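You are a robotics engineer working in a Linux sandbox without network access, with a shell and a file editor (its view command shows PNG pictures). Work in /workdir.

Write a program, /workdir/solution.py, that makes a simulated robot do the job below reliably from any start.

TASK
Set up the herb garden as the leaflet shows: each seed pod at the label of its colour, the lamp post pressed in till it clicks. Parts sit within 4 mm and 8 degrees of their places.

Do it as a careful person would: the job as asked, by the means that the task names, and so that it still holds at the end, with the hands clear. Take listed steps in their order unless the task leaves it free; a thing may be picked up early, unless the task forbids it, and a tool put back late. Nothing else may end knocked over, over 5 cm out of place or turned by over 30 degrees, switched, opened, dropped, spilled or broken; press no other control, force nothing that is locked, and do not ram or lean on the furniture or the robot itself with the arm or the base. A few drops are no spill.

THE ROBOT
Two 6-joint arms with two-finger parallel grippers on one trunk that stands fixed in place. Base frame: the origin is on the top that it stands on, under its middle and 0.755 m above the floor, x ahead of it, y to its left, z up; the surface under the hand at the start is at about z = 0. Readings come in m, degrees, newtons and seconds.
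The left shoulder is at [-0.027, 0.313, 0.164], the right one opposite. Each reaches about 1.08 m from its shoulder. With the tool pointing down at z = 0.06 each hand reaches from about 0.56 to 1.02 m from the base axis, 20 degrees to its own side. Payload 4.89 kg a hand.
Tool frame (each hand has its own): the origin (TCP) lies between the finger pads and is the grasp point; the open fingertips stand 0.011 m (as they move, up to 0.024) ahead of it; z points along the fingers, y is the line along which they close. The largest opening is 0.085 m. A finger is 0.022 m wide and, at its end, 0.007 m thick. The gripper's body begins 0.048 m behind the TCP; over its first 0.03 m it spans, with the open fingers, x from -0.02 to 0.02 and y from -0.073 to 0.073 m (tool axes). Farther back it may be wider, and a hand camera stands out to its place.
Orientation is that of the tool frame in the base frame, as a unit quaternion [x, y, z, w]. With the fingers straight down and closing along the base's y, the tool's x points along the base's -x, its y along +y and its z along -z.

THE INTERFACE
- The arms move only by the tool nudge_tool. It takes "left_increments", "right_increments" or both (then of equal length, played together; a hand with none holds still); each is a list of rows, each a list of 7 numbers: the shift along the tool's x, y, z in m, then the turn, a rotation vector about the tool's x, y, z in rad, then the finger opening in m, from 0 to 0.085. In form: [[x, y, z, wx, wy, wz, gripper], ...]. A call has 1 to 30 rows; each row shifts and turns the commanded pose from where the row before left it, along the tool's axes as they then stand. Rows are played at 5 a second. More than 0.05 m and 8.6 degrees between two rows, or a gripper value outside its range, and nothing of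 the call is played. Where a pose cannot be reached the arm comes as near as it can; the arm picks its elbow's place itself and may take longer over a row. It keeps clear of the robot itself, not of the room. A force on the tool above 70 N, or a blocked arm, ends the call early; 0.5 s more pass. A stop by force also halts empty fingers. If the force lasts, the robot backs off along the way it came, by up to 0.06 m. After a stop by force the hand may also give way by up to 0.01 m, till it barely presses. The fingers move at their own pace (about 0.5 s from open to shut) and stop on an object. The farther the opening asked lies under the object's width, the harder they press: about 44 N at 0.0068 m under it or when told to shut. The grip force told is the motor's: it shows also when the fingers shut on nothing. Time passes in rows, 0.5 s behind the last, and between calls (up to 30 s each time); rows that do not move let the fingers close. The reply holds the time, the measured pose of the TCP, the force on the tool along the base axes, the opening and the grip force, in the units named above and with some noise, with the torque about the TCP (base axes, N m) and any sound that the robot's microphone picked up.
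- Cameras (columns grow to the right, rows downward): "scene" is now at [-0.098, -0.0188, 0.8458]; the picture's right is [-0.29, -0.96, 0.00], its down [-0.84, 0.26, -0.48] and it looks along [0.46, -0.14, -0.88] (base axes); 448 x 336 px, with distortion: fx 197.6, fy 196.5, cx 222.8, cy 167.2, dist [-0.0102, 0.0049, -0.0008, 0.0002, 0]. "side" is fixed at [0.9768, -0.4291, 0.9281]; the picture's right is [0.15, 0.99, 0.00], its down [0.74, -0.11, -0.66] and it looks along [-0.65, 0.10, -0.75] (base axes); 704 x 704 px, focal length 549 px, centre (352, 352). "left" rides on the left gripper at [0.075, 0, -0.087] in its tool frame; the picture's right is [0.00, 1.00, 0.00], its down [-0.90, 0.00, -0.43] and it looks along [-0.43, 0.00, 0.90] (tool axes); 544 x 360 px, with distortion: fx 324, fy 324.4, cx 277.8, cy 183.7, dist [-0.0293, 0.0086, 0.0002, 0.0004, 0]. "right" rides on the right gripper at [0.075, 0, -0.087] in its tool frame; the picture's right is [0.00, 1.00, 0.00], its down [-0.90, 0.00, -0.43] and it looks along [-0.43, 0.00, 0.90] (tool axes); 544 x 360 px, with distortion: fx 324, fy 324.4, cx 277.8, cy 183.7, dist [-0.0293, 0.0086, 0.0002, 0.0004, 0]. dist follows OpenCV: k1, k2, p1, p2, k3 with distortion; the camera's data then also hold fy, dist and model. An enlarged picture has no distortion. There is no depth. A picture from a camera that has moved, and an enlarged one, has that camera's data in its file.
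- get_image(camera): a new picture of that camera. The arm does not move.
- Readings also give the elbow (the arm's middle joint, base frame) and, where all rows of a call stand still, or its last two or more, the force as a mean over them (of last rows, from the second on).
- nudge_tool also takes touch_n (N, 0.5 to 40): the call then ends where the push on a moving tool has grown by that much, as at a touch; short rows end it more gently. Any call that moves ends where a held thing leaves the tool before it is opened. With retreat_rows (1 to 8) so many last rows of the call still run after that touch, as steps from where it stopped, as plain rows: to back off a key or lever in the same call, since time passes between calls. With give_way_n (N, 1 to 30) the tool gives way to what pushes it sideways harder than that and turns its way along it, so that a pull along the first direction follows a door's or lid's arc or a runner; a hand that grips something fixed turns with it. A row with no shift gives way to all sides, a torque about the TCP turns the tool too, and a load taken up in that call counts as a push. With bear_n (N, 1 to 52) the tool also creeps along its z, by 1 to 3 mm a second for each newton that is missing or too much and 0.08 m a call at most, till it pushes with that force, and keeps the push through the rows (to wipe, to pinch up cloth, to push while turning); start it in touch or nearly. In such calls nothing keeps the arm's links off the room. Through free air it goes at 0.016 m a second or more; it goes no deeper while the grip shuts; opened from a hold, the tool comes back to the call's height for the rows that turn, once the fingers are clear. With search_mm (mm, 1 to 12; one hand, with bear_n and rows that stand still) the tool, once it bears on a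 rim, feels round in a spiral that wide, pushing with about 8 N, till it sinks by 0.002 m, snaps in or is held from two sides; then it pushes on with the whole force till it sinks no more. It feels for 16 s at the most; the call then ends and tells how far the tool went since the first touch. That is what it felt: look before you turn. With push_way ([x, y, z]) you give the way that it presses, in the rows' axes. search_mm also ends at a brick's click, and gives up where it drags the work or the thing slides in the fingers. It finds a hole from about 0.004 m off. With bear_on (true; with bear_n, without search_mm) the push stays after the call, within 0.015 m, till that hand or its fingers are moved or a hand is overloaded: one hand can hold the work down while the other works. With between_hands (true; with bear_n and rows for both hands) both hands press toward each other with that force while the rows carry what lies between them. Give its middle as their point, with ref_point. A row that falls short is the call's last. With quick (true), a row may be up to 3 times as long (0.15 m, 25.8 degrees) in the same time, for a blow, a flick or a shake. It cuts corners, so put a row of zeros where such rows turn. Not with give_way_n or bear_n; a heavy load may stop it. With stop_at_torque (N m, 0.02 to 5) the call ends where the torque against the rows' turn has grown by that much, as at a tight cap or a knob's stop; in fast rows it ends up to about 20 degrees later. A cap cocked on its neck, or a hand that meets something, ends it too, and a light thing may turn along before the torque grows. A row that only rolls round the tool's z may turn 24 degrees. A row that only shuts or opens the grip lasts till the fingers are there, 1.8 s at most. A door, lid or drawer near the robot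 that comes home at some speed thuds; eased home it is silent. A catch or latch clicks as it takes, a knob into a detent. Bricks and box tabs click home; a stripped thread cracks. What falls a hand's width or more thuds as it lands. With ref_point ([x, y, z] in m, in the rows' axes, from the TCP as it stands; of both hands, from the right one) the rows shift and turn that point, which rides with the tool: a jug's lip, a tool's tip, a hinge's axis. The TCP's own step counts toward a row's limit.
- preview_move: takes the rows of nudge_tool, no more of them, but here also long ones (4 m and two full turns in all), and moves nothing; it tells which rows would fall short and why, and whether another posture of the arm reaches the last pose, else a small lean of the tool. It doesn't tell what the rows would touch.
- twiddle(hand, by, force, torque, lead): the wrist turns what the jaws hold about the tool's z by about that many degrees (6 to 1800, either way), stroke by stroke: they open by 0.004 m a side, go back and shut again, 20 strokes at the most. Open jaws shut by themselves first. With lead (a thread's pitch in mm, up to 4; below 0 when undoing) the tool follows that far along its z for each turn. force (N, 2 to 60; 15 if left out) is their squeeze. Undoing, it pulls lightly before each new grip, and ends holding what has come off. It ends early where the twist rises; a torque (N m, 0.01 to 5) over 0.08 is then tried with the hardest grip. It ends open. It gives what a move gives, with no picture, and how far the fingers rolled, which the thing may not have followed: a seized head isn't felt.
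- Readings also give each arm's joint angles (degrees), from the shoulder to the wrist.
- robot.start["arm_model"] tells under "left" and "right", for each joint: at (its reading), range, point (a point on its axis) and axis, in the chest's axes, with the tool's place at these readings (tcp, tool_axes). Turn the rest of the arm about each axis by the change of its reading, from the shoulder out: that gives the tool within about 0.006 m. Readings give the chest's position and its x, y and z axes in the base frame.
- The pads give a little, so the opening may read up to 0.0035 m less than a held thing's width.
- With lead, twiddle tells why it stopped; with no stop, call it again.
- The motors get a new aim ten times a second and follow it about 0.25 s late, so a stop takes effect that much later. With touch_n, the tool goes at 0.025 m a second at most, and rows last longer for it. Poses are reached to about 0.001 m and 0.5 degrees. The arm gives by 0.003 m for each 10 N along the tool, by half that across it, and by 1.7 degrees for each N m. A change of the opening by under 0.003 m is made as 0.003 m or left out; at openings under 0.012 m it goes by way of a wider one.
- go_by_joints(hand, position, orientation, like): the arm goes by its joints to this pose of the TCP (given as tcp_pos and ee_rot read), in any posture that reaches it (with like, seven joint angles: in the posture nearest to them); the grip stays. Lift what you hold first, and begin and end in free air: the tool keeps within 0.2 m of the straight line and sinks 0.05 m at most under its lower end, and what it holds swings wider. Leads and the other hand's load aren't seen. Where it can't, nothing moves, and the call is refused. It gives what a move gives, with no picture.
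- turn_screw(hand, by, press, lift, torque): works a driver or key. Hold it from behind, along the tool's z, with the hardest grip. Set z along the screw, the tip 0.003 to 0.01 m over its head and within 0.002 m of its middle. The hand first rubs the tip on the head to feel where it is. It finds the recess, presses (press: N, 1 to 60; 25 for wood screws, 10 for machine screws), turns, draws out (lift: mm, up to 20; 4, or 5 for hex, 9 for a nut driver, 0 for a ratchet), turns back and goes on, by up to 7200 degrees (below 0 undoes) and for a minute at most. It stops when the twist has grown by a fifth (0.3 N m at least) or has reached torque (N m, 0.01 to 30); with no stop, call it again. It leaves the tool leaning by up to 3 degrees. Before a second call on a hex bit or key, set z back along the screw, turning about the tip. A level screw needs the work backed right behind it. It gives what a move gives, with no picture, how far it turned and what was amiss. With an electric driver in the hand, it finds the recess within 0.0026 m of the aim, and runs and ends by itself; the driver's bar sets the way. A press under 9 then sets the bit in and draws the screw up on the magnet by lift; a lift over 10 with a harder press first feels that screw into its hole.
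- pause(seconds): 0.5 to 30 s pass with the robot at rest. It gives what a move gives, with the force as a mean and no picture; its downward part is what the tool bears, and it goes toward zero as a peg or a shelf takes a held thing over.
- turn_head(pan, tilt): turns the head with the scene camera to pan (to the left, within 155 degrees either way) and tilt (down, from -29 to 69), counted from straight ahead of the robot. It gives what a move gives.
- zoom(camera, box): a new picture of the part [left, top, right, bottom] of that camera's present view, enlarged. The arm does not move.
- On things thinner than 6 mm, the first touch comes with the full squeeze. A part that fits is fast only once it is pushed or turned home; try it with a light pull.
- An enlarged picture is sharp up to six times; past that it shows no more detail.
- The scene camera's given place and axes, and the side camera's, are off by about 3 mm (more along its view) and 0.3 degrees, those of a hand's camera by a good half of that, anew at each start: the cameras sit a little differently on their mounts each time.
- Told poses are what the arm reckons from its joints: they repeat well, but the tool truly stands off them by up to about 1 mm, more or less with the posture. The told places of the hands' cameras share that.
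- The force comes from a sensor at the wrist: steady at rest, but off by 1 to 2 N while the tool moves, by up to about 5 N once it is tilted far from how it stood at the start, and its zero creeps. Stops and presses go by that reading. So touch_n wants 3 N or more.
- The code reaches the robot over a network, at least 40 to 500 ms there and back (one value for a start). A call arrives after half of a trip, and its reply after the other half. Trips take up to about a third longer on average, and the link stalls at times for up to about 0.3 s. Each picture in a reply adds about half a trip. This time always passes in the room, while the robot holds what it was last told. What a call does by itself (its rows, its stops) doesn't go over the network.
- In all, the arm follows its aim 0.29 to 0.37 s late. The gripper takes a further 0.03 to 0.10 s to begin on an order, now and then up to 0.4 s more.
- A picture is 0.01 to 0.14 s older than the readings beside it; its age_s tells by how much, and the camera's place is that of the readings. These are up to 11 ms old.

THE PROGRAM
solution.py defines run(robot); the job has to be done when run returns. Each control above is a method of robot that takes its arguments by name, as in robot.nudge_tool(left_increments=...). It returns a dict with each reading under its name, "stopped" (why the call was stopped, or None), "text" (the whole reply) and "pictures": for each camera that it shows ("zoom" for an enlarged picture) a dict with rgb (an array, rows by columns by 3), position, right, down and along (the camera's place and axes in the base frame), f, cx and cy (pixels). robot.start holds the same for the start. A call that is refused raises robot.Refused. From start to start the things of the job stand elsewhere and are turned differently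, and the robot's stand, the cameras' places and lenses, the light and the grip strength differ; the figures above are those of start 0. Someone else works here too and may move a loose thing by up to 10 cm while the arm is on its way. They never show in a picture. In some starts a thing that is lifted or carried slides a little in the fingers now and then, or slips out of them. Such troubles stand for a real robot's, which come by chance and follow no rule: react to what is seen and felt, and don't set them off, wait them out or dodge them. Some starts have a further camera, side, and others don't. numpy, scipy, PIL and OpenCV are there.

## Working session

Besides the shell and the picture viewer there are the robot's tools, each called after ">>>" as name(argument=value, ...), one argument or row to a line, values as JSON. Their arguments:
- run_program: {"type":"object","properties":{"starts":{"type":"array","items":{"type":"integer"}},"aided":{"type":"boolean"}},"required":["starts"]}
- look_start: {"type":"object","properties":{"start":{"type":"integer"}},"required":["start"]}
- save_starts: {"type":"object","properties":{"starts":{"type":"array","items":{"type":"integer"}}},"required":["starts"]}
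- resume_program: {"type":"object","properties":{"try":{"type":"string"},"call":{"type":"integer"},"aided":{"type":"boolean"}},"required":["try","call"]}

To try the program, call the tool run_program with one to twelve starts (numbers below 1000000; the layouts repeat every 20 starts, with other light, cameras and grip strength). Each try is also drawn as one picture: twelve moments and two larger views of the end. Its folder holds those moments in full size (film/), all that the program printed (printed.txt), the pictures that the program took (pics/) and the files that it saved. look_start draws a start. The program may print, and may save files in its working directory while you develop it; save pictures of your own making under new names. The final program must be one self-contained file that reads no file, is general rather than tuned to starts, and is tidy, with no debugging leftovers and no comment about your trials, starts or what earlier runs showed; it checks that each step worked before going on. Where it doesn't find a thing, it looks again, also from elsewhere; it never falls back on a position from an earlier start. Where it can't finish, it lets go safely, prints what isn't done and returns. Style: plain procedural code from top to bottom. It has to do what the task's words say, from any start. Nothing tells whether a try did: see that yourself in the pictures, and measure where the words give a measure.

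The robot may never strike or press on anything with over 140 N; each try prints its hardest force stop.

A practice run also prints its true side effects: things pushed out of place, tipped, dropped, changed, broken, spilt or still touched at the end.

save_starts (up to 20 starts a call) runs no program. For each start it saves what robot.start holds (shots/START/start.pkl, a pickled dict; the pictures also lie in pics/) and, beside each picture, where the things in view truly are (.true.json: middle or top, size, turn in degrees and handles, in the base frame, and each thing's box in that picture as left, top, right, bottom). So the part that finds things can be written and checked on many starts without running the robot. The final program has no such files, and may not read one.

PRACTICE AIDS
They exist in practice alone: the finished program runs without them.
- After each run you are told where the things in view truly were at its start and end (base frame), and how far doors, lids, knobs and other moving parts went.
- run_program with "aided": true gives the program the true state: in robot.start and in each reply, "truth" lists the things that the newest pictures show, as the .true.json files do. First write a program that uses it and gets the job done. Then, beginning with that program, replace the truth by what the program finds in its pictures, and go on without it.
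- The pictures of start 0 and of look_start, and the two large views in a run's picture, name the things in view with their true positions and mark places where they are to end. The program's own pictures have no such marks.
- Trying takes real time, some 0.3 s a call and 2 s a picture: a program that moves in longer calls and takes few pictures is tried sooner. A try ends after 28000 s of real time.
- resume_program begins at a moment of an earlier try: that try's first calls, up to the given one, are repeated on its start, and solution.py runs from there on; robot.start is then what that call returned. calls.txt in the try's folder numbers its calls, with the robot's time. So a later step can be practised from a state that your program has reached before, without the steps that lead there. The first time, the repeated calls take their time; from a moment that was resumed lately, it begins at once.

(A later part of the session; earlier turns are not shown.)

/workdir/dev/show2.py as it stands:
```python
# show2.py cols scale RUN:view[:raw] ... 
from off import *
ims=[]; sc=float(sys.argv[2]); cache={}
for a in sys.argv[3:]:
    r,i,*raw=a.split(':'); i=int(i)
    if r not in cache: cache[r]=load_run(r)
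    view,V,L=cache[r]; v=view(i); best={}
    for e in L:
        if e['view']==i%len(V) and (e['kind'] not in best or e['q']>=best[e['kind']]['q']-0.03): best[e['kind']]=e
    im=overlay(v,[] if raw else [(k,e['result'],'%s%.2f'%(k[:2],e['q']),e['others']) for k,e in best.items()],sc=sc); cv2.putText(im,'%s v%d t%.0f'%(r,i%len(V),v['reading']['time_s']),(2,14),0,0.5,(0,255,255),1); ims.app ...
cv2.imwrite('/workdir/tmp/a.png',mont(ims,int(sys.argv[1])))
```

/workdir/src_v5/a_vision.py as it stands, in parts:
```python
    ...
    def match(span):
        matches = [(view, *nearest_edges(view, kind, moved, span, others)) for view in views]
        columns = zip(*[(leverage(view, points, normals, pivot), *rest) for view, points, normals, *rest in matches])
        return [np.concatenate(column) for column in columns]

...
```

```bash
cd /workdir
cp -r src src_v7; for s in 70 75 78 79 60 61 62 63 64 66; do echo "== $s"; awk '/^post/{f=1} f' runs/025_start$s/log.txt | grep -E "^[a-zA-Z]|SABOT|examine|plan|hover|grip|thud|slipped|check .* 0\.[0-5]" | sed 's/  */ /g; s/cost [-0-9.]* //; s/ round .* (/ (/; s/moved \[[^]]*\]//; s/turns .* (/(/; s/\(grip [0-9.]*\) .*(/\1 (/; s/ t[0-9]*)/)/' | tr '\n' ';' | sed 's/\. no plan 0 [0-9]* 0 (v[0-9]*);/NP /g' | cut -c1-1500; echo; done
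```

```text
== 70
post; . plan post at [499.51 65.78 5.12] depth 15.0 tilts 0.06 0.0 (v109); . hover post [499.16 67.34 4.1 ]  0.73 (v110); . grip 12.0 (v110); SABOTAGE 18 [440.4 -66.1 297.1]; it slipped out; . examine post [ 523.62 -114.43 5.2 ] tilt 89.87 low -1.59 0.74 True 0.31 (v114); NP  NP  NP  NP  . examine post [504.67 -87.39 74.5 ] tilt 105.98 low 39.08 0.35 False -0.01 (v118); . examine post [ 523.04 -114.43 5.35] tilt 90.66 low -1.75 0.91 True 0.5 (v120); NP  NP  NP  NP  . examine post [ 505.35 -127.54 47.51] tilt 110.0 low 7.08 0.27 False -0.02 (v124); . examine post [ 507.59 -106.56 11.83] tilt 91.42 low 2.84 0.36 False 0.05 (v126); . examine post [ 523.19 -114.63 4.61] tilt 89.7 low -1.89 0.84 True 0.37 (v128); NP  NP  NP  NP  . examine post [ 523.78 -114.53 5.58] tilt 90.17 low -1.35 0.7 True 0.28 (v132); NP  NP  . plan post at [ 516.01 -209.21 5.3 ] depth 0 tilts 20.39 70.0 (v132); . hover post [ 515.48 -209.99 5.39]  0.95 (v133); . examine post [ 523.32 -114.43 5.44] tilt 89.81 low -1.13 0.7 True 0.28 (v137); . examine post [ 523.21 -114.42 4.59] tilt 89.39 low -2.49 0.88 True 0.42 (v139); NP  NP  NP  NP  . examine post [ 523.14 -114.94 5.18] tilt 90.08 low -1.12 0.72 True 0.29 (v143); NP  NP  NP  NP  . examine post [ 523.47 -114.57 5.02] tilt 89.87 low -1.61 0.75 True 0.35 (v147); NP  NP  NP  NP  . examine post [ 523.21 -114.08 5.62] tilt 89.96 low -0.48 0.71 True 0.29 (v151); . examine post [ 523.33 -114.42 4.96] tilt 90.73 low -2.65 0.88 True 0.44 (v153); NP  NP  NP  NP  .

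== 75
post; . plan post at [450.34 65.99 5.35] depth 15.0 tilts 0.1 0.0 (v108); . hover post [449.74 66.06 5.41]  0.7 (v109); . grip 12.0 (v109); SABOTAGE 24 [ 360.6 -140.8 297.3]; it slipped out; [left t=786] [286.3 -98.3 339.5] [-0.9, 0.1, 1.1] heard: thud; . examine post [ 330.33 -235.82 5.83] tilt 89.33 low -1.34 0.79 True 0.41 (v113); NP  NP  . no plan 1 92 1 (v113); NP  . examine post [ 330.49 -236.15 5.89] tilt 90.81 low -1.46 0.8 True 0.37 (v117); NP  . no plan 3 92 3 (v117); NP  NP  . examine post [ 330.46 -235.93 5.85] tilt 89.29 low -1.36 0.78 True 0.36 (v121); NP  NP  . no plan 2 92 2 (v121); NP  . examine post [ 330.36 -235.88 6.38] tilt 89.25 low -0.89 0.78 True 0.36 (v125); NP  NP  . no plan 2 92 2 (v125); NP  . examine post [ 330.39 -236.09 6.42] tilt 89.19 low -0.93 0.77 True 0.35 (v129); NP  NP  . no plan 3 92 3 (v129); NP  . examine post [ 330.43 -235.97 5.78] tilt 89.29 low -1.4 0.78 True 0.36 (v133); NP  NP  . no plan 3 92 3 (v133); NP  . examine post [ 330.44 -235.75 5.65] tilt 89.49 low -1.2 0.81 True 0.38 (v137); NP  NP  . no plan 2 92 2 (v137); NP  . examine post [ 330.43 -236.03 6.14] tilt 89.34 low -0.97 0.78 True 0.36 (v141); NP  NP  . no plan 3 92 3 (v141); NP  . examine post [ 330.52 -235.92 6.19] tilt 89.26 low -1.05 0.78 True 0.36 (v145); NP  NP  . no plan 3 92 3 (v145); NP Stopped: the post could not be put in.;Not done: post, lamp;

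== 78
post; . plan post at [500.65 66.78 5.05] depth 15.0 tilts 0.06 0.0 (v108); . hover post [499.9 67.98 4.18]  0.8 (v109); . grip 12.0 (v109); SABOTAGE 15 [ 433.8 -113.5 259. ]; it slipped out; . examine post [ 432.04 -115.17 94.56] tilt 0.31 low -0.48 0.74 True 0.21 (v113); . plan post at [ 431.59 -115.4 -0.44] depth 15.0 tilts 0.31 0.0 (v113); . hover post [ 431.32 -118.51 -5.26]  0.93 (v114); . grip 12.0 (v114); . examine post [433.24 -26.51 17.67] tilt 96.3 low -0.82 0.88 True 0.39 (v129); NP  NP  . plan post at [ 433.39 -120.94 7.24] depth 10.95 tilts 23.72 60.02 (v129); . hover post [ 432.61 -120.8 7.74]  0.96 (v130); . grip 12.0 (v130); . check [-1.22 -0.55 -0.02 0.04 0. 1.15] 0.8 (v137);lamp; . check [ 0.76 0.58 0.02 -0. 0.04 0. ] 0.87 (v139); . check [ 0.3 0.91 0.04 -0.01 0.01 -0.02] 0.78 (v140); . check [0.48 1.48 0.02 0.03 0.01 0.05] 0.9 (v141); . check [ 0.53 1.32 -0.02 0. 0. 0.01] 0.7 (v142); . check [-0.09 0.95 0.05 0.01 -0.03 0.02] 0.85 (v143); . plan lamp at [374.8 86.89 6.65] depth 14.31 tilts 10.0 9.95 (v145); . hover lamp [374.92 87.75 5.92]  0.99 (v146); . grip 22.8 (v146); [left t=1276] [342.7 60.1 102.9] [0.0, 0.0, -1.3] heard: thud; SABOTAGE 11 [342.7 60.1 102.9]; it slipped out; . check [ 0.55 0.39 0.05 -0. 0.03 0.01] 0.88 (v148); . check [ 0.23 1.05 0.01 -0. 0.01 -0. ] 0.67 (v149); . check [0.32 1.54 0.01 0.04 0. 0.05] 0.87 (v150); . check [0.29 1.4 0.01 0. 0.03 0. ] 0.77 (v151); . check [-0.28 1.13 0.07 0.01 -0.03 0.03] 0.86 (v152); . examine lamp [343.

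== 79
post; . plan post at [496.11 89.13 5.09] depth 15.0 tilts 0.08 0.0 (v117); . hover post [495.64 89.25 4.97]  0.72 (v118); . grip 12.1 (v118); SABOTAGE 5 [478.2 42.2 233.5]; it slipped out; . examine post [491.38 -36.9 16.27] tilt 85.0 low -0.11 0.85 True 0.39 (v122); . examine post [491.4 -35.13 12.98] tilt 87.92 low 1.38 0.96 True 0.48 (v124); NP  . plan post at [ 492.24 -130.07 9.53] depth 7 tilts 17.98 70.0 (v124); . hover post [ 491.75 -128.36 13.31]  0.69 (v125); . grip 12.1 (v125);Stopped: the post did not click.;Not done: lamp;

== 60
post; . plan post at [501.22 66.53 4.97] depth 15.0 tilts 0.09 0.0 (v109); . hover post [500.57 66.83 4.15]  0.78 (v110); . grip 12.0 (v110); SABOTAGE 14 [ 424. -111.6 245.5]; it slipped out; . examine post [ 429.58 -110.08 94.92] tilt 2.1 low -0.24 0.63 True 0.17 (v114); . examine post [ 379.84 -126.71 33.21] tilt 82.37 low 14.56 0.14 True -0.06 (v116); . examine post [ 362.85 -148.34 25.47] tilt 80.69 low 4.09 0.13 True -0.04 (v118); . plan post at [ 407.62 -139.92 6.11] depth 15.0 tilts 0.03 0.0 (v119); . hover post [ 400.67 -149.19 -1.57]  0.56 (v120); . examine post [375.04 159.24 5.31] tilt 90.44 low -3.83 0.79 True 0.13 (v124); . examine post [365.62 153.38 12.17] tilt 92.65 low 1.74 0.61 True 0.13 (v126); . examine post [345.95 153.09 12.2 ] tilt 93.3 low 0.69 0.61 True 0.13 (v128); . plan post at [ 426.11 -110.45 5.77] depth 15.0 tilts 0.0 0.0 (v129); . hover post [ 425.86 -110.63 3.76]  0.81 (v130); . examine post [551.98 -57.62 61.44] tilt 119.51 low 6.78 0.22 True -0.06 (v134); . examine post [ 376.53 -137.55 46.92] tilt 68.04 low 5.58 0.11 True -0.07 (v136); . examine post [ 379.08 -139.71 47.46] tilt 114.36 low 2.77 0.12 True -0.08 (v138); . plan post at [ 426.16 -110.53 5.67] depth 15.0 tilts 0.0 0.0 (v139); . hover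 post [ 425.89 -111.74 9.76]  0.77 (v140); . grip 12.0 (v140); . check [ 0.26 0.58 -0.04 -0. 0. -0.29] 0.83 (v143);lamp; . check [-0.17 0.97 0. 0. 0.02 -0. ] 0.89 (v145); . check [-0.05 0.12 0.01 0.01 -0. 0. ] 0.71 (v146); . check [ 0.2 -0.32 0.03 -0

== 61
post; . plan post at [501.05 66.27 5.14] depth 15.0 tilts 0.06 0.0 (v109); . hover post [500.11 66.92 4.68]  0.74 (v110); . grip 12.1 (v110); [left t=802] [398. 11. 234.4] [1.2, 0.9, -0.4] heard: thud; SABOTAGE 8 [398. 11. 234.4]; it slipped out; . examine post [359.36 -32.88 5.43] tilt 90.21 low -1.08 0.6 True 0.22 (v114); . examine post [359.37 -32.68 4.66] tilt 89.68 low -2.03 0.85 True 0.36 (v116); NP  . plan post at [269.64 -63.86 4.13] depth 2 tilts 19.71 70.0 (v116); . hover post [270.46 -62.94 0.75]  0.91 (v117); . examine post [359.22 -32.86 5.27] tilt 89.73 low -1.35 0.6 True 0.22 (v121); . examine post [359. -32.67 5.27] tilt 90.5 low -1.73 0.85 True 0.35 (v123); NP  NP  . plan post at [269.33 -64.01 4.43] depth 0 tilts 29.52 60.0 (v123); . hover post [267.44 -63.89 2.23]  0.86 (v124); . grip 16.0 (v124); . examine post [361.39 -32.07 5.22] tilt 90.19 low -1.28 0.64 True 0.26 (v139); NP  NP  . plan post at [271.87 -63.87 4.9 ] depth 0 tilts 29.83 60.0 (v139); . hover post [269.39 -64.21 2.81]  0.85 (v140); . grip 16.0 (v140); . examine post [361.57 -30.88 4.68] tilt 90.2 low -1.93 0.64 True 0.23 (v155); NP  NP  . plan post at [271.79 -61.96 4.35] depth 0 tilts 29.86 60.0 (v155); . hover post [269.48 -62.48 2.85]  0.82 (v156); . grip 16.0 (v156); . examine post [362.33 -30.78 5.21] tilt 89.7 low -1.37 0.61 True 0.25 (v171); . examine post [362.27 -30.69 5.02] tilt 90.28 low -1.6 0.82 True 0.36 (v173); NP  NP  . plan post at [272.71 -62.38 4.55] depth 0 tilts 29.74 6

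== 62
post; . plan post at [500.77 66.21 5.05] depth 15.0 tilts 0.07 0.0 (v111); . hover post [501.06 67.68 4.34]  0.64 (v112); . plan post at [500.65 66.32 5.09] depth 15.0 tilts 0.06 0.0 (v114); . hover post [500.83 67.07 4.64]  0.71 (v115); . examine post [391.35 -98.16 13.82] tilt 86.18 low -0.73 0.98 True 0.24 (v120); . examine post [503.38 67.86 99.66] tilt 1.76 low 4.48 0.64 True 0.17 (v122); . plan post at [506.24 68.45 4.7 ] depth 15.0 tilts 1.76 0.0 (v122); . hover post [505.76 68.19 3.78]  0.57 (v123); . grip 12.2 (v123); SABOTAGE 5 [487.5 16.7 233.3]; it slipped out; . examine post [533.2 -73.4 8.77] tilt 89.79 low 0.39 0.7 True 0.27 (v127); . examine post [532.69 -73.93 7.03] tilt 89.44 low -2.14 0.8 False 0.35 (v129); . examine post [532.86 -73.95 7.13] tilt 90.04 low -1.08 0.82 True 0.36 (v131); NP  . plan post at [541.99 20.61 7.2 ] depth 2 tilts 20.09 70.0 (v131); . hover post [542.28 20.48 7.4 ]  0.85 (v132); . grip 12.2 (v132); . check [ 0.51 -0.77 -0.01 -0.02 -0. -2.54] 0.61 (v141);Stopped: the post did not click.;Not done: lamp;

== 63
post; . plan post at [493.76 92.94 5.36] depth 15.0 tilts 0.07 0.0 (v111); . hover post [494.22 93.12 4.84]  0.8 (v112); . grip 12.0 (v112); SABOTAGE 16 [ 415.8 -101.3 246. ]; it slipped out; . examine post [283.18 -83.43 28.05] tilt 96.67 low 10.72 0.27 True 0.02 (v116); . examine post [488.16 7.2 14.88] tilt 93.6 low 0.9 0.25 False -0.04 (v118); . examine post [488.16 9.27 32.69] tilt 101.38 low 7.66 0.21 False -0.06 (v120); . plan post at [ 414.81 -101.51 5.69] depth 15.0 tilts 0.0 0.0 (v121); . hover post [ 414.68 -101.82 4.71]  0.8 (v122); . grip 12.0 (v122); . check [ 0.27 -0.36 0.01 -0.01 0.01 -0.47] 0.83 (v127);lamp; . check [-0.11 0.7 0.02 -0. 0.03 0.02] 0.87 (v129); . check [-0.02 0.83 0.03 0. -0. -0. ] 0.71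 (v130); . check [-0.08 0.4 0.02 0. -0. -0. ] 0.68 (v131); . check [-0.73 0.96 0.01 0. 0.02 0. ] 0.8 (v132); . check [ 0.24 1.1 0.09 -0. -0.02 -0. ] 0.82 (v133); . plan lamp at [367.31 106.78 6.34] depth 14.31 tilts 10.0 10.01 (v135); . hover lamp [368.09 106.12 5.77]  0.95 (v136); . grip 22.8 (v136); [left t=973] [ 385.2 -141. 278.4] [0.9, -0.1, -0.3] heard: thud; SABOTAGE 61 [ 385.2 -141. 278.4]; it slipped out; . check [-0.2 0.66 -0.01 0.01 0.03 0.01] 0.85 (v138); . check [-0.51 2.54 0.03 0. -0. -0. ] 0.78 (v139); . check [ 0.32 -0.2 -0.03 0.02 0. -0.01] 0.73 (v140); . check [ 0.26 1.86 0.03 0. 0. -0. ] 0.81 (v141); . check [ 0.21 0.11 -0.03 -0. 0.01 0. ] 0.61 (v142); . examine lamp [ 67.27 -145.82 27.7 ] tilt 32.38 low 8.21 0.57 True 0.12 (v146); . plan lamp 

== 64
post; . plan post at [501.04 67.04 5.06] depth 15.0 tilts 0.09 0.0 (v111); . hover post [500.05 68.85 3.87]  0.77 (v112); . grip 11.8 (v112); SABOTAGE 16 [353.2 -15.3 258.4]; it slipped out; . examine post [365.12 -8.42 93.57] tilt 0.2 low -1.46 0.79 True 0.23 (v116); . plan post at [364.8 -8.32 -1.43] depth 15.0 tilts 0.2 0.0 (v116); . hover post [366.18 -11.11 -5.58]  1.0 (v117); . grip 15.9 (v117); . check [ 0.32 -0.42 -0.07 0.01 0.03 -0.01] 0.82 (v120);lamp; . check [-0.19 -0.1 0.04 0.01 0.02 0.02] 0.89 (v122); . check [-0.28 0.66 0.04 0.01 0. 0.01] 0.8 (v123); . check [-0.62 0.36 0.03 0.03 0. 0.05] 0.89 (v124); . check [-0.53 0.87 0.01 0.01 0. 0.01] 0.82 (v125); . check [ 0.07 0.67 0.04 0. -0.03 -0. ] 0.84 (v126); . plan lamp at [375.46 88.3 5.44] depth 16.0 tilts 0.01 0.03 (v128); . hover lamp [374.5 88.35 5.72]  0.92 (v129); . grip 22.9 (v129); [left t=975] [354.4 32.1 226.4] [0.7, -0.2, -0.9] heard: thud; SABOTAGE 26 [354.4 32.1 226.4]; it slipped out; . check [-0.05 -0.08 0.06 0.01 0.02 0.01] 0.92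 (v131); . check [-0.29 0.69 0.02 0.01 0. 0.01] 0.77 (v132); . check [-0.62 0.36 0.03 0.03 0.02 0.04] 0.89 (v133); . check [-2.41 -1.27 0.02 0. -0. 0. ] 0.8 (v134); . check [ 1.44 -0.85 0.04 -0. -0.01 -0.01] 0.49 (v135); . check [ 0.55 -0.79 0.01 -0.02 -0.01 -0.02] 0.59 (v136); . examine lamp [362.57 29.51 38.47] tilt 32.23 low 10.49 0.96 True 0.29 (v140); . plan lamp at [369.99 24.31 24.09] depth 13.02 tilts 22.38 20.0 (v140); . hover lamp [369.2 24.77 24.57]  0.92 (v141); 

== 66
post; . plan post at [501.91 67.84 5.17] depth 15.0 tilts 0.1 0.0 (v108); . hover post [500.35 68.41 4.52]  0.75 (v109); . grip 12.0 (v109); SABOTAGE 16 [380. -69.8 258. ]; it slipped out; . examine post [390.63 -57.62 93.98] tilt 0.38 low -1.08 0.72 True 0.2 (v113); . plan post at [390.09 -57.29 -1.02] depth 15.0 tilts 0.38 0.0 (v113); . hover post [390.28 -57.8 -1.36]  0.92 (v114); . grip 12.0 (v114); . check [-0.28 0.63 -0.04 0.04 -0.01 -1.24] 0.9 (v117);lamp; . check [ 0.37 -0.1 0.05 -0.01 0.01 -0. ] 0.88 (v119); . check [0.53 0.71 0.04 0.01 0.01 0.01] 0.82 (v120); . check [ 0.14 0.13 -0.07 -0.03 0.02 -0.02] 0.9 (v121); . check [0.45 0.11 0. 0.01 0. 0.01] 0.72 (v122); . check [-0.01 0.51 0.01 0.01 -0.04 -0.02] 0.86 (v123); . plan lamp at [376.25 88.44 6.35] depth 16.0 tilts 0.0 0.04 (v125); . hover lamp [374.96 88.21 5.87]  0.95 (v126); . grip 22.7 (v126); [left t=923] [358.1 -74.3 251.8] [0.0, 0.0, 0.3] heard: thud, thud; SABOTAGE 45 [358.1 -74.3 251.8]; it slipped out; . check [ 0.44 0.12 0.04 -0. 0.01 0. ] 0.81 (v128); . check [ 1.92 -0.78 0.04 0.01 0. 0.01] 0.79 (v129); . check [ 0.77 -1.83 -0.05 0.04 -0.01 0.04] 0.91 (v130); . check [ 0.27 -0.56 0. -0. -0. -0. ] 0.71 (v131); . check [-0.2 0.42 0.01 0.01 -0.03 -0.01] 0.84 (v132); . examine lamp [408.73 -80.11 55.58] tilt 17.47 low 33.56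 0.28 False -0.01 (v136); . examine lamp [ 594.33 -295.93 74.72] tilt 23.57 low 21.79 0.28 True -0.01 (v141);Stopped: the lamp was not found.;Not done: lamp;
```

```bash
cd /workdir && cat > dev/seg.sh <<'E'
#!/bin/bash
# seg.sh RUN v0 v1 : compact log between two view numbers
awk -v a=$2 -v b=$3 '{ if (match($0,/\(v[0-9]+ /)) { v=substr($0,RSTART+2,RLENGTH-3)+0 } if (v>=a && v<=b) print }' runs/$1/log.txt | sed 's/  */ /g; s/ t[0-9]*)/)/; s/stopped in row [0-9]* (left hand)://; s/the left tool went since the first touch/went/; s/; the commanded pose is now the measured one//' | cut -c1-${4:-150}
E
chmod +x dev/seg.sh; dev/seg.sh 025_start79 125 200; echo; dev/seg.sh 025_start62 132 200
```

```text
 . hover post [ 491.75 -128.36 13.31] moved [-3.71 0.57 1.85 -0.2 -0. 0.01] 0.69 (v125)
 . grip 12.1 41.3 [-0.27 0.38 -0.47 -0.31 0.16 0.24] [0.0, -0.7, 1.3] (v125)
 . way [ 72. 97. 122. 147. 172. 197. 222. 247. 272.] (v125)
 . in hand [-0.24 -0.75 -0. -0. -0.03 0.11] 0.23 (v126)
 . sight socket [0. 0. 0. 0. 0. 0.] 0.0 (v126)
 . sight deck [ 0.02 0.26 0. 0. -0. -0.57] 0.53 (v126)
 . in hand [-0.79 -0.13 -0.09 -0. -0.24 0.15] 0.22 (v127)
 . sight socket [-0.25 0.77 0. -0. -0. 0.38] 0.78 (v127)
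 CP overpost t=947.9
 [left t=952] [ 371.4 -113.3 227.7] [0.4, -2.1, 1.9]  TOUCH
 . at 36 [-0.71 0.64 40.89 0.26 0.16 0.25] [0.4, -2.1, 1.9] (v127)
 [left t=962] [ 368.9 -113.6 205.3] [1.4, -4.9, -1.1] went: [-0.0021, -0.0004, -0.0222] |  it sank and bears again, or is held from two sides
 . felt [ 0.56 -0.35 18.61 0.72 -0.18 0.87] [1.4, -4.9, -1.1] (v127)
 [left t=963] [ 368.9 -113.7 205.2] [0.7, -2.1, 1.1]  TOUCH
 . at 4 [ 1.18 -0.23 18.57 0.77 -0.35 0.8 ] [0.7, -2.1, 1.1] (v127)
 . check [ 0.67 -0.24 -0.01 -0.02 0. 0.7 ] 0.75 (v128)
 [left t=974] [ 372.4 -130.9 233.9] [0.6, 0.5, 1.1]  TOUCH
 . press 8 [ 0.85 -0.52 -0.22] [0.1, 1.2, 8.6] (v128)
 . press 12 [ 0.55 -0.32 -0.22] [0.7, 1.1, 10.5] (v128)
 . press 16 [ 0.55 -0.42 -0.22] [0.9, 1.4, 14.9] (v128)
 . press 20 [ 0.75 -0.72 -0.22] [0.8, 1.3, 19.3] (v128)
 . press 24 [ 0.85 -0.32 -0.22] [0.1, 1.7, 23.0] (v128)
 . press 28 [ 1.15 -0.52 -0.22] [0.0, 2.2, 27.5] (v128)
 . press 32 [ 0.95 -1.02 -0.22] [0.0, 1.9, 33.1] (v128)
 . press 36 [ 0.95 -0.52 -0.32] [0.1, 1.8, 35.6] (v128)
 . press 40 [ 1.65 -1.02 -0.22] [-0.2, 2.4, 39.4] (v128)
 . press 44 [ 1.45 -1.02 -0.22] [0.0, 2.3, 43.4] (v128)
 . press 48 [ 1.35 -1.12 -0.32] [-0.1, 2.4, 47.8] (v128)
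 . press 52 [ 1.55 -1.22 -0.32] [-0.5, 3.3, 51.8] (v128)
 [left t=1000] [ 372.2 -130.8 234. ] [1.0, -0.3, 1.2]  TOUCH
 . press 8 [ 0.45 -0.52 -0.22] [0.5, 0.5, 9.2] (v128)
 . press 12 [ 0.55 -0.42 -0.22] [0.0, 0.3, 13.4] (v128)
 . press 16 [ 0.45 -0.02 -0.22] [0.3, 0.5, 14.9] (v128)
 . press 20 [ 1.25 -0.32 -0.32] [-0.3, 0.9, 21.2] (v128)
 . press 24 [ 1.15 -1.02 -0.22] [-0.1, 1.3, 25.3] (v128)
 . press 28 [ 1.35 -0.92 -0.22] [0.1, 1.1, 27.7] (v128)
 . press 32 [ 1.25 -1.02 -0.22] [-0.1, 1.4, 31.8] (v128)
 . press 36 [ 1.25 -1.02 -0.32] [-0.7, 2.4, 35.8] (v128)
 . press 40 [ 1.05 -1.12 -0.32] [0.1, 2.4, 39.7] (v128)
 . press 44 [ 1.25 -1.22 -0.32] [-0.4, 3.4, 44.0] (v128)
 . press 48 [ 1.25 -1.32 -0.32] [-0.7, 3.6, 48.0] (v128)
 . press 52 [ 1.25 -1.42 -0.32] [-1.1, 4.1, 52.8] (v128)
Stopped: the post did not click.
Not done: lamp

 . hover post [542.28 20.48 7.4 ] moved [ 0.19 -0.31 0.1 0.13 0.03 -0.01] 0.85 (v132)
 [left t=912] [ 525.3 -147. 29.8] [-0.1, 0.8, 0.3]  TOUCH
 . grip 12.2 36.1 [ 0.17 0.58 -1.74 0.24 -0.06 -0.14] [0.1, 0.9, 0.1] (v132)
 . way [ 63. 88. 113. 138. 163. 188. 213. 238.] (v132)
 . in hand [ 0.14 -0.32 0.06 -0. -0.15 -0.29] 0.32 (v133)
 . sight socket [ 8.06 0.55 0. 0. -0. -10.52] 0.57 (v133)
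 . in hand [ 0.18 -0.36 0.06 -0. 0.13 -0.05] 0.2 SLID [ 0.91 -0.44 -0.71 0.07 2.1 0.06] 0.25 (v134)
 . sight socket [-0. 0.03 0. -0. -0. 0.67] 0.61 (v134)
 CP overpost t=927.3
 [left t=931] [ 416.3 -129.5 229. ] [1.0, -2.1, 0.4]  TOUCH
 . at 36 [ 0.06 -0.35 41.27 -0.17 -0.11 0.22] [1.0, -2.1, 0.4] (v134)
 [left t=949] [ 417.8 -127.7 227.9] [-0.2, -2.6, 7.7] went: [0.0013, 0.0015, -0.0009]
 . felt [-0.35 -0.36 40.49 0.12 0.7 -0.89] [-0.2, -2.6, 7.7] (v134)
 . way [89.] (v134)
 . in hand [ 0.16 -0.23 0.09 0.02 0.06 0.07] 0.35 (v135)
 . sight socket [ 5.9 1.13 -0. 0. 0. 5.39] 0.47 (v135)
 . in hand [-0.23 0.48 -0.08 -0. -0.17 -0.02] 0.3 (v136)
 . sight socket [ 0. -0.31 0. 0. 0. 0.33] 0.71 (v136)
 CP overpost t=952.1
 [left t=956] [ 414.6 -134.7 228.2] [1.2, -2.1, -0.1]  TOUCH
 . at 36 [ 0.72 0.31 40.44 0.07 -0.07 0.16] [1.2, -2.1, -0.1] (v136)
 [left t=973] [ 416.8 -134.1 227.7] [0.2, -0.2, 7.9] went: [0.0023, 0.0002, -0.0007]
 . felt [ 0.48 -1.25 40.05 0.23 0.23 -0.34] [0.2, -0.2, 7.9] (v136)
 . way [89.] (v136)
 . in hand [ 0.19 -0.22 0.06 -0.01 -0.11 -0.16] 0.3 (v137)
 . sight socket [ 8.04 -0.41 -0. 0. -0. 4.44] 0.62 (v137)
 . in hand [-0.12 0.14 -0.03 -0.01 0.05 -0.01] 0.3 (v138)
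 . sight socket [-0.01 -0.14 0. 0. -0. -4.96] 0.48 (v138)
 CP overpost t=977.0
 [left t=981] [ 414.8 -143.3 227.3] [0.7, -2.4, 0.3]  TOUCH
 . at 36 [-0.77 -0.56 39.73 -0.03 0.23 -0.26] [0.7, -2.4, 0.3] (v138)
 [left t=998] [ 416.8 -142.9 226.6] [-1.3, -0.6, 8.8] went: [0.0021, 0.0004, -0.0006]
 . felt [-0.33 -1.25 39.03 0.27 0.23 -1.25] [-1.3, -0.6, 8.8] (v138)
 . way [89.] (v138)
 . in hand [ 0.33 -0.19 0.06 -0.02 -0.15 -0.24] 0.38 (v139)
 . sight socket [ 8.11 0.54 -0. 0. 0. 5.18] 0.77 (v139)
 . in hand [ 0.21 0.54 0.05 0.01 -0.09 0.21] 0.28 (v140)
 . sight socket [-0.02 -0.73 0. 0. -0. -0.74] 0.65 (v140)
 CP overpost t=1002.3
 . at 36 [ 0.07 -0.16 35.61 -0.05 -0.13 -0.16] [1.1, -2.0, -0.8] (v140)
 . at 4 [ 0.38 0.12 3.41 -0.05 -0.13 -0.16] [1.4, -2.1, -0.8] (v140)
 . at -3 [ 0.27 -0.07 -2.49 -0.05 -0.13 -0.16] [0.9, -2.2, -0.9] (v140)
 . check [ 0.51 -0.77 -0.01 -0.02 -0. -2.54] 0.61 (v141)
 . press 8 [ -0.06 -1.22 -17.42] [0.4, 0.5, -0.2] (v141)
 . press 12 [ 0.24 -1.32 -20.42] [-0.1, 0.7, 12.5] (v141)
 . press 16 [ 0.34 -1.02 -20.42] [0.0, 0.7, 14.1] (v141)
 . press 20 [ 0.64 -1.72 -20.42] [-0.1, 1.0, 19.9] (v141)
 . press 24 [ 0.54 -1.42 -20.42] [0.0, 1.1, 24.0] (v141)
 . press 28 [ 0.64 -1.22 -20.42] [-0.5, 1.3, 28.2] (v141)
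 . press 32 [ 0.64 -1.82 -20.42] [-0.6, 1.4, 32.0] (v141)
 . press 36 [ 0.94 -1.42 -20.52] [-0.5, 1.7, 36.1] (v141)
 . press 40 [ 1.04 -1.62 -20.52] [-0.8, 1.6, 39.5] (v141)
 . press 44 [ 0.64 -2.52 -20.62] [-1.0, 1.9, 43.7] (v141)
 . press 48 [ 0.74 -2.22 -20.62] [-0.9, 1.8, 47.7] (v141)
 . press 52 [ 0.94 -2.12 -20.62] [-1.0, 1.8, 51.5] (v141)
 . press 8 [ 0.34 -0.22 -17.92] [0.5, 0.2, -0.1] (v141)
 . press 12 [ 0.84 -0.02 -20.42] [0.3, 0.5, 11.8] (v141)
 . press 16 [ 0.64 -0.42 -20.42] [0.0, 0.5, 15.8] (v141)
 . press 20 [ 0.74 -0.62 -20.52] [-0.1, 1.0, 19.7] (v141)
 . press 24 [ 1.24 -0.42 -20.52] [-0.2, 0.9, 23.5] (v141)
 . press 28 [ 1.24 -0.82 -20.62] [-0.2, 1.0, 29.4] (v141)
 . press 32 [ 1.14 -0.62 -20.62] [-0.2, 1.2, 31.2] (v141)
 . press 36 [ 1.44 -0.72 -20.72] [-0.5, 1.1, 36.9] (v141)
 . press 40 [ 1.64 -0.92 -20.72] [-0.3, 1.1, 38.9] (v141)
 . press 44 [ 1.74 -1.12 -20.72] [-0.2, 1.4, 43.0] (v141)
 . press 48 [ 1.64 -1.22 -20.72] [-0.4, 1.6, 47.1] (v141)
 . press 52 [ 1.84 -1.42 -20.62] [-0.4, 1.4, 50.8] (v141)
Stopped: the post did not click.
Not done: lamp
```

```bash
cd /workdir/dev && python3 show2.py 3 1.15 025_start79:123:raw 025_start79:124:raw 025_start79:126 025_start70:113:raw 025_start70:114:raw 025_start75:112:raw 025_start75:113:raw 025_start62:133 025_start62:139; cd ..; grep -h "press" runs/024*/log.txt | awk '{gsub(/[][]/," "); if ($3==12) printf "%s ", $6}'; echo;  grep -h -A1 "snap" runs/024*/log.txt | grep press | awk '{gsub(/[][]/," "); printf "%s ", $6}'
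```

```text
-0.23 0.97 0.67 0.96 0.57 1.16 1.06 1.07 0.67 0.57 0.27 0.87 
-0.23 -0.13 -0.43 -0.04 -0.23 0.06 0.06 -0.33 -0.53 -0.73 -1.23 -0.23 
```

View /workdir/tmp/a.png

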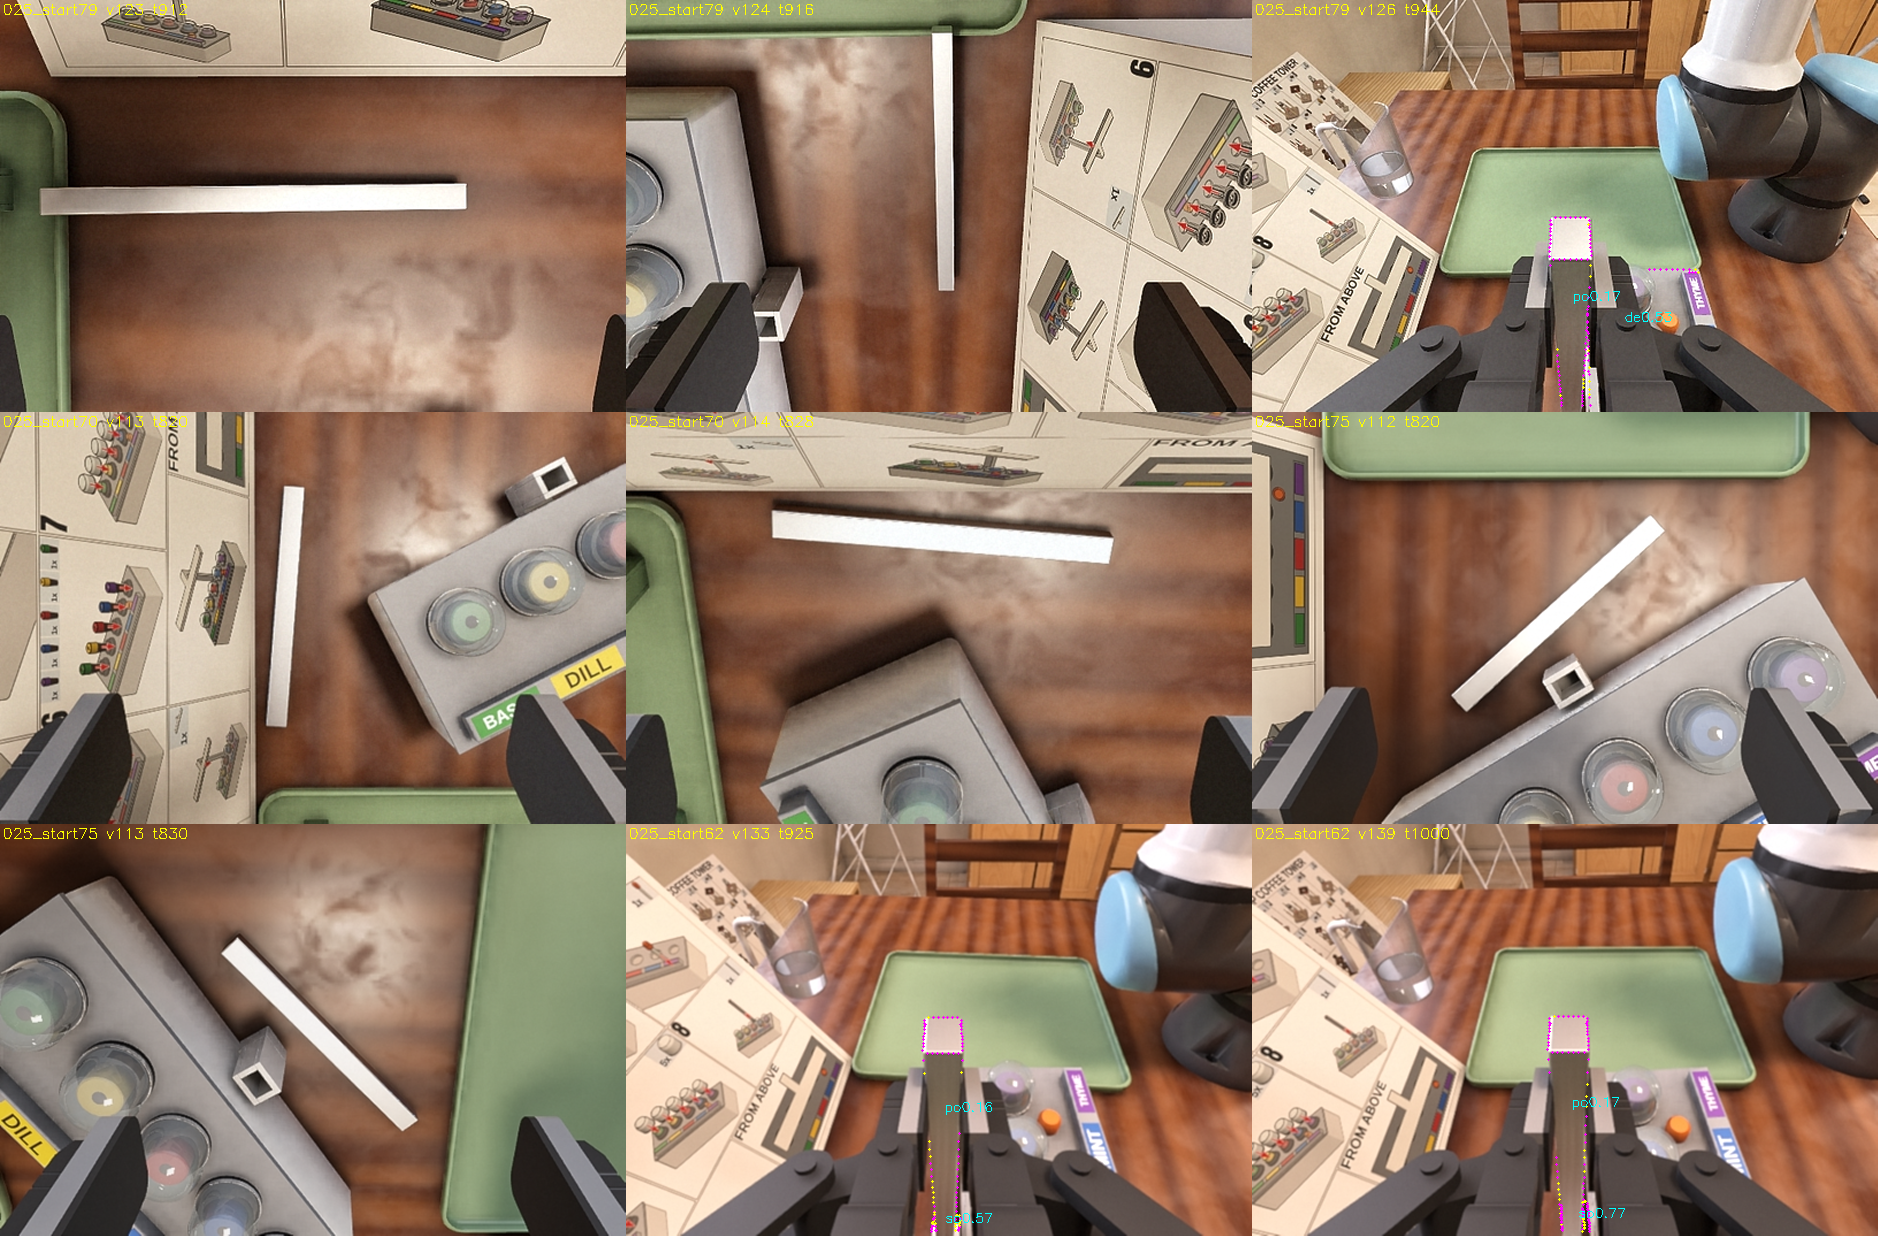

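```bash
cd /workdir && for s in 60 64 63 78; do echo "== $s"; awk '/^lamp/{f=1} f' runs/025_start$s/log.txt | awk '/SABOT/{f=1} f' | grep -E "^[a-zA-Z]|SABOT|examine|plan|hover|grip|thud|slipped|check .* 0\.[0-5]|felt|SLID|at -3" | sed 's/  */ /g; s/cost [-0-9.]* //; s/ round .* (/ (/; s/moved \[[^]]*\]//; s/turns .* (/(/; s/\(grip [0-9.]*\) .*(/\1 (/; s/ t[0-9]*)/)/; s/\. examine lamp/EX/; s/\.[0-9]* /&/' | tr '\n' ';' | sed 's/\. no plan 0 [0-9]* 0 (v[0-9]*);/NP /g' | cut -c1-1900; echo; done; tail -4 runs/025_start61/log.txt | cut -c1-120; grep "plan post" runs/025_start61/log.txt | tail -1 | cut -c1-120; grep -m2 "press 12" runs/025_start61/log.txt
```

```text
== 60
 SABOTAGE 51 [ 391.7 -103. 252.7]; it slipped out; . check [-0.18 -0.89 0.03 -0. -0.01 -0. ] 0.68 (v154); . check [-2.53 -1.8 0.02 0.01 -0.01 0. ] 0.77 (v155); . check [-0.48 -0.32 0.02 -0.01 0.01 0. ] 0.63 (v156); . check [-0.33 -0.62 0.01 0. -0. -0. ] 0.48 (v157); . check [-0.95 -2.52 0.02 0.01 -0. -0. ] 0.72 (v158); . check [ 0.03 0.19 -0.05 0.02 -0.02 -0. ] 0.79 (v159); EX [420.28 -20.41 40.11] tilt 0.68 low 22.97 0.27 True -0.01 (v163);Stopped: the lamp was not found.;Not done: lamp;

== 64
 SABOTAGE 26 [354.4 32.1 226.4]; it slipped out; . check [-0.05 -0.08 0.06 0.01 0.02 0.01] 0.92 (v131); . check [-0.29 0.69 0.02 0.01 0. 0.01] 0.77 (v132); . check [-0.62 0.36 0.03 0.03 0.02 0.04] 0.89 (v133); . check [-2.41 -1.27 0.02 0. -0. 0. ] 0.8 (v134); . check [ 1.44 -0.85 0.04 -0. -0.01 -0.01] 0.49 (v135); . check [ 0.55 -0.79 0.01 -0.02 -0.01 -0.02] 0.59 (v136); EX [362.57 29.51 38.47] tilt 32.23 low 10.49 0.96 True 0.29 (v140); . plan lamp at [369.99 24.31 24.09] depth 13.02 tilts 22.38 20.0 (v140); . hover lamp [369.2 24.77 24.57]  0.92 (v141); . check [-0.19 -0.19 0.06 0.01 0.02 0.02] 0.92 (v143); . check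 [-0.51 0.6 0.02 0.01 -0. 0.01] 0.79 (v144); . check [-0.76 0.27 0.01 0.03 0.01 0.04] 0.91 (v145); . check [-2.55 -1.23 0.02 0. -0. 0. ] 0.77 (v146); . check [ 1.52 -1.01 0.03 0.01 -0.01 0.01] 0.5 (v147); . check [ 1.17 -1.68 -0.06 0.01 -0. 0.01] 0.73 (v148); EX [363.18 29.2 38.94] tilt 32.26 low 10.66 0.97 True 0.3 (v152); . plan lamp at [370.55 23.91 24.57] depth 13.02 tilts 22.49 20.0 (v152); . hover lamp [369.81 23.63 23.93]  0.93 (v153); . check [-0.03 0.02 0.04 0.01 0.02 0.01] 0.9 (v155); . check [-0.32 0.69 0.03 0.01 -0. 0.01] 0.81 (v156); . check [-0.65 0.28 0.02 0.03 0.01 0.04] 0.87 (v157); . check [ 2.03 -2.13 0.01 -0. -0.02 -0.01] 0.58 (v159); EX [367.97 25.01 35.19] tilt 37.31 low 11.32 0.96 True 0.28 (v163); . plan lamp at [377.18 20.39 21.67] depth 12.12 tilts 21.79 30.0 (v163); . hover lamp [376.4 20.59 21.81]  0.95 (v164); . grip 22.9 (v164); . in hand [ 1.04 -0.2 0.01 0.12 -0.03 -0.4 ] 0.11 SLID [ 1.29 0.01 -0.35 0.49 -0.16 -0.2 ] 0.13 (v165); . felt [ 2.63 0.89 34. 0.56 0.32 -0.43] [-4.0, 3.5, 8.9] (v166); . felt [ 0.55 -2.64 34.3 -0.13 -0.18 -0.89] [1.4, -0.4, 8.3] (v168); . in hand [-0. 0.08 -0.06 0.03 -0.02 -0.03] 0.1 SLID [ 0.63 -0.41 -1.08 -0.12 -0. -0.06] 0.13 (v169); . felt [ 2.55 0.28 35.13 0.61 0.24 -0.9 ] [-4.3, 2.4, 8.4] (v170)

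== 63
 SABOTAGE 61 [ 385.2 -141. 278.4]; it slipped out; . check [-0.2 0.66 -0.01 0.01 0.03 0.01] 0.85 (v138); . check [-0.51 2.54 0.03 0. -0. -0. ] 0.78 (v139); . check [ 0.32 -0.2 -0.03 0.02 0. -0.01] 0.73 (v140); . check [ 0.26 1.86 0.03 0. 0. -0. ] 0.81 (v141); . check [ 0.21 0.11 -0.03 -0. 0.01 0. ] 0.61 (v142); EX [ 67.27 -145.82 27.7 ] tilt 32.38 low 8.21 0.57 True 0.12 (v146); . plan lamp at [ 76.35 -145.14 13.34] depth 12.12 tilts 2.39 30.01 (v146); . hover lamp [ 76.2 -145.17 16.78]  0.46 (v147); . grip 22.8 (v147); [left t=1057] [312.2 -94.3 178. ] [0.4, 0.0, 0.9] heard: thud, thud | stopped in row 8 (left hand): the held thing left the tool; the commanded pose is now the measured one; it slipped out; . check [-0.53 -0.94 -0.04 -0.01 -0.01 0.01] 0.67 (v151); . check [-0.27 0.52 0.02 -0.01 0.01 0.01] 0.64 (v152); . check [-0.17 0. -0.06 -0.01 -0. 0.01] 0.73 (v153); . check [-0.1 0.56 0.02 0. 0.01 0. ] 0.78 (v154); . check [-0.87 -0.49 0.03 0.01 -0.01 -0.01] 0.77 (v155); EX [ 175.51 -134.31 20.11] tilt 20.05 low 0.84 0.91 True 0.31 (v159); . plan lamp at [ 172.41 -139.25 4.14] depth 16.0 tilts 20.05 0.01 (v159); . hover lamp [ 171.99 -140.11 4.64]  0.78 (v160); . grip 22.8 (v160); . in hand [ 0.4 0.24 0.01 0.02 0.02 -0.06] 0.06 SLID [ 1.28 0.25 1.49 0.28 0.99 -0.18] 0.12 (v161); . felt [-0.06 0.37 0.59 1.9 0.3 1.18] [-0.8, -0.2, 0.4] (v162); . at -3 [-0.01 0.51 0.59 1.9 0.3 1.18] [-0.3, -0.2, 0.3] (v162); . check [-0.21 -0.86 -0.11 0.03 0. 1.44] 0.86 (v163);The herb garden is set up.;

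== 78
 SABOTAGE 11 [342.7 60.1 102.9]; it slipped out; . check [ 0.55 0.39 0.05 -0. 0.03 0.01] 0.88 (v148); . check [ 0.23 1.05 0.01 -0. 0.01 -0. ] 0.67 (v149); . check [0.32 1.54 0.01 0.04 0. 0.05] 0.87 (v150); . check [0.29 1.4 0.01 0. 0.03 0. ] 0.77 (v151); . check [-0.28 1.13 0.07 0.01 -0.03 0.03] 0.86 (v152); EX [343.88 56.27 26.34] tilt 16.41 low 6.98 0.94 True 0.36 (v156); . plan lamp at [340.64 52.73 10.03] depth 16.0 tilts 16.41 0.06 (v156); . hover lamp [340.55 52.81 9.91]  0.84 (v157); . check [ 0.81 0.49 0.05 -0. 0.03 -0. ] 0.89 (v159); . check [ 0.51 1.05 0.03 -0.01 0. -0.01] 0.77 (v160); . check [0.58 1.53 0.04 0.03 0.01 0.05] 0.91 (v161); . check [ 0.62 1.3 0.01 -0. 0.01 -0. ] 0.74 (v162); . check [ 0.07 0.96 0.04 0.01 -0.03 0.02] 0.86 (v163); EX [344.02 56.3 26.58] tilt 16.77 low 7.2 0.94 True 0.36 (v167); . plan lamp at [340.7 52.69 10.31] depth 16.0 tilts 16.77 0.06 (v167); . hover lamp [339.63 53.7 9.76]  1.0 (v168); . check [ 0.61 0.58 0.05 -0. 0.03 0. ] 0.88 (v170); . check [-0.4 0.53 0.02 -0.01 0. -0. ] 0.62 (v171); . check [0.34 1.64 0. 0.04 0.01 0.07] 0.89 (v172); . check [ 0.36 1.51 0.01 -0. 0.02 -0. ] 0.8 (v173); . check [-0.23 1.14 0.04 0. -0.03 0.01] 0.87 (v174); EX [343.87 56.37 26.18] tilt 16.08 low 6.82 0.93 True 0.35 (v178); . plan lamp at [340.73 52.86 9.84] depth 13.02 tilts 4.84 20.05 (v178); . hover lamp [340.2 52.38 10.89]  0.69 (v179); . grip 22.8 (v179); . felt [-0.3 -1.33 -0.49 -0.9 -0.15 -0.68] [-0.1, -0.2, -0.9] (v181); . at -3 [-0.3 -1.33 -0.49 -0.9 -0.15 -0.68] [0.0, -0.4, -1.2] (v181); . check [-0.16 0.35 -0.47 0.07 -0.01 -0.26] 0.79 (v182);The herb garden is set up.;

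  .   press 48 [ 1.51 -2.23 -1.04] [-2.1, 1.8, 46.6] (v181 t1817)
  .   press 52 [ 1.51 -2.23 -1.04] [-2.6, 2.3, 51.2] (v181 t1818)
Stopped: the post did not click.
Not done: lamp
  . plan post at [272.71 -62.38   4.55] cost 12.78 depth 0 tilts 29.74 60.0 turns -134.41 -1.61 refused 0 (v173 t1641)
  .   press 12 [ 0.21 -0.53 -0.74] [0.2, 1.4, 11.6] (v181 t1752)
  .   press 12 [ 1.01 -0.73 -0.74] [0.3, 0.9, 10.4] (v181 t1777)
```

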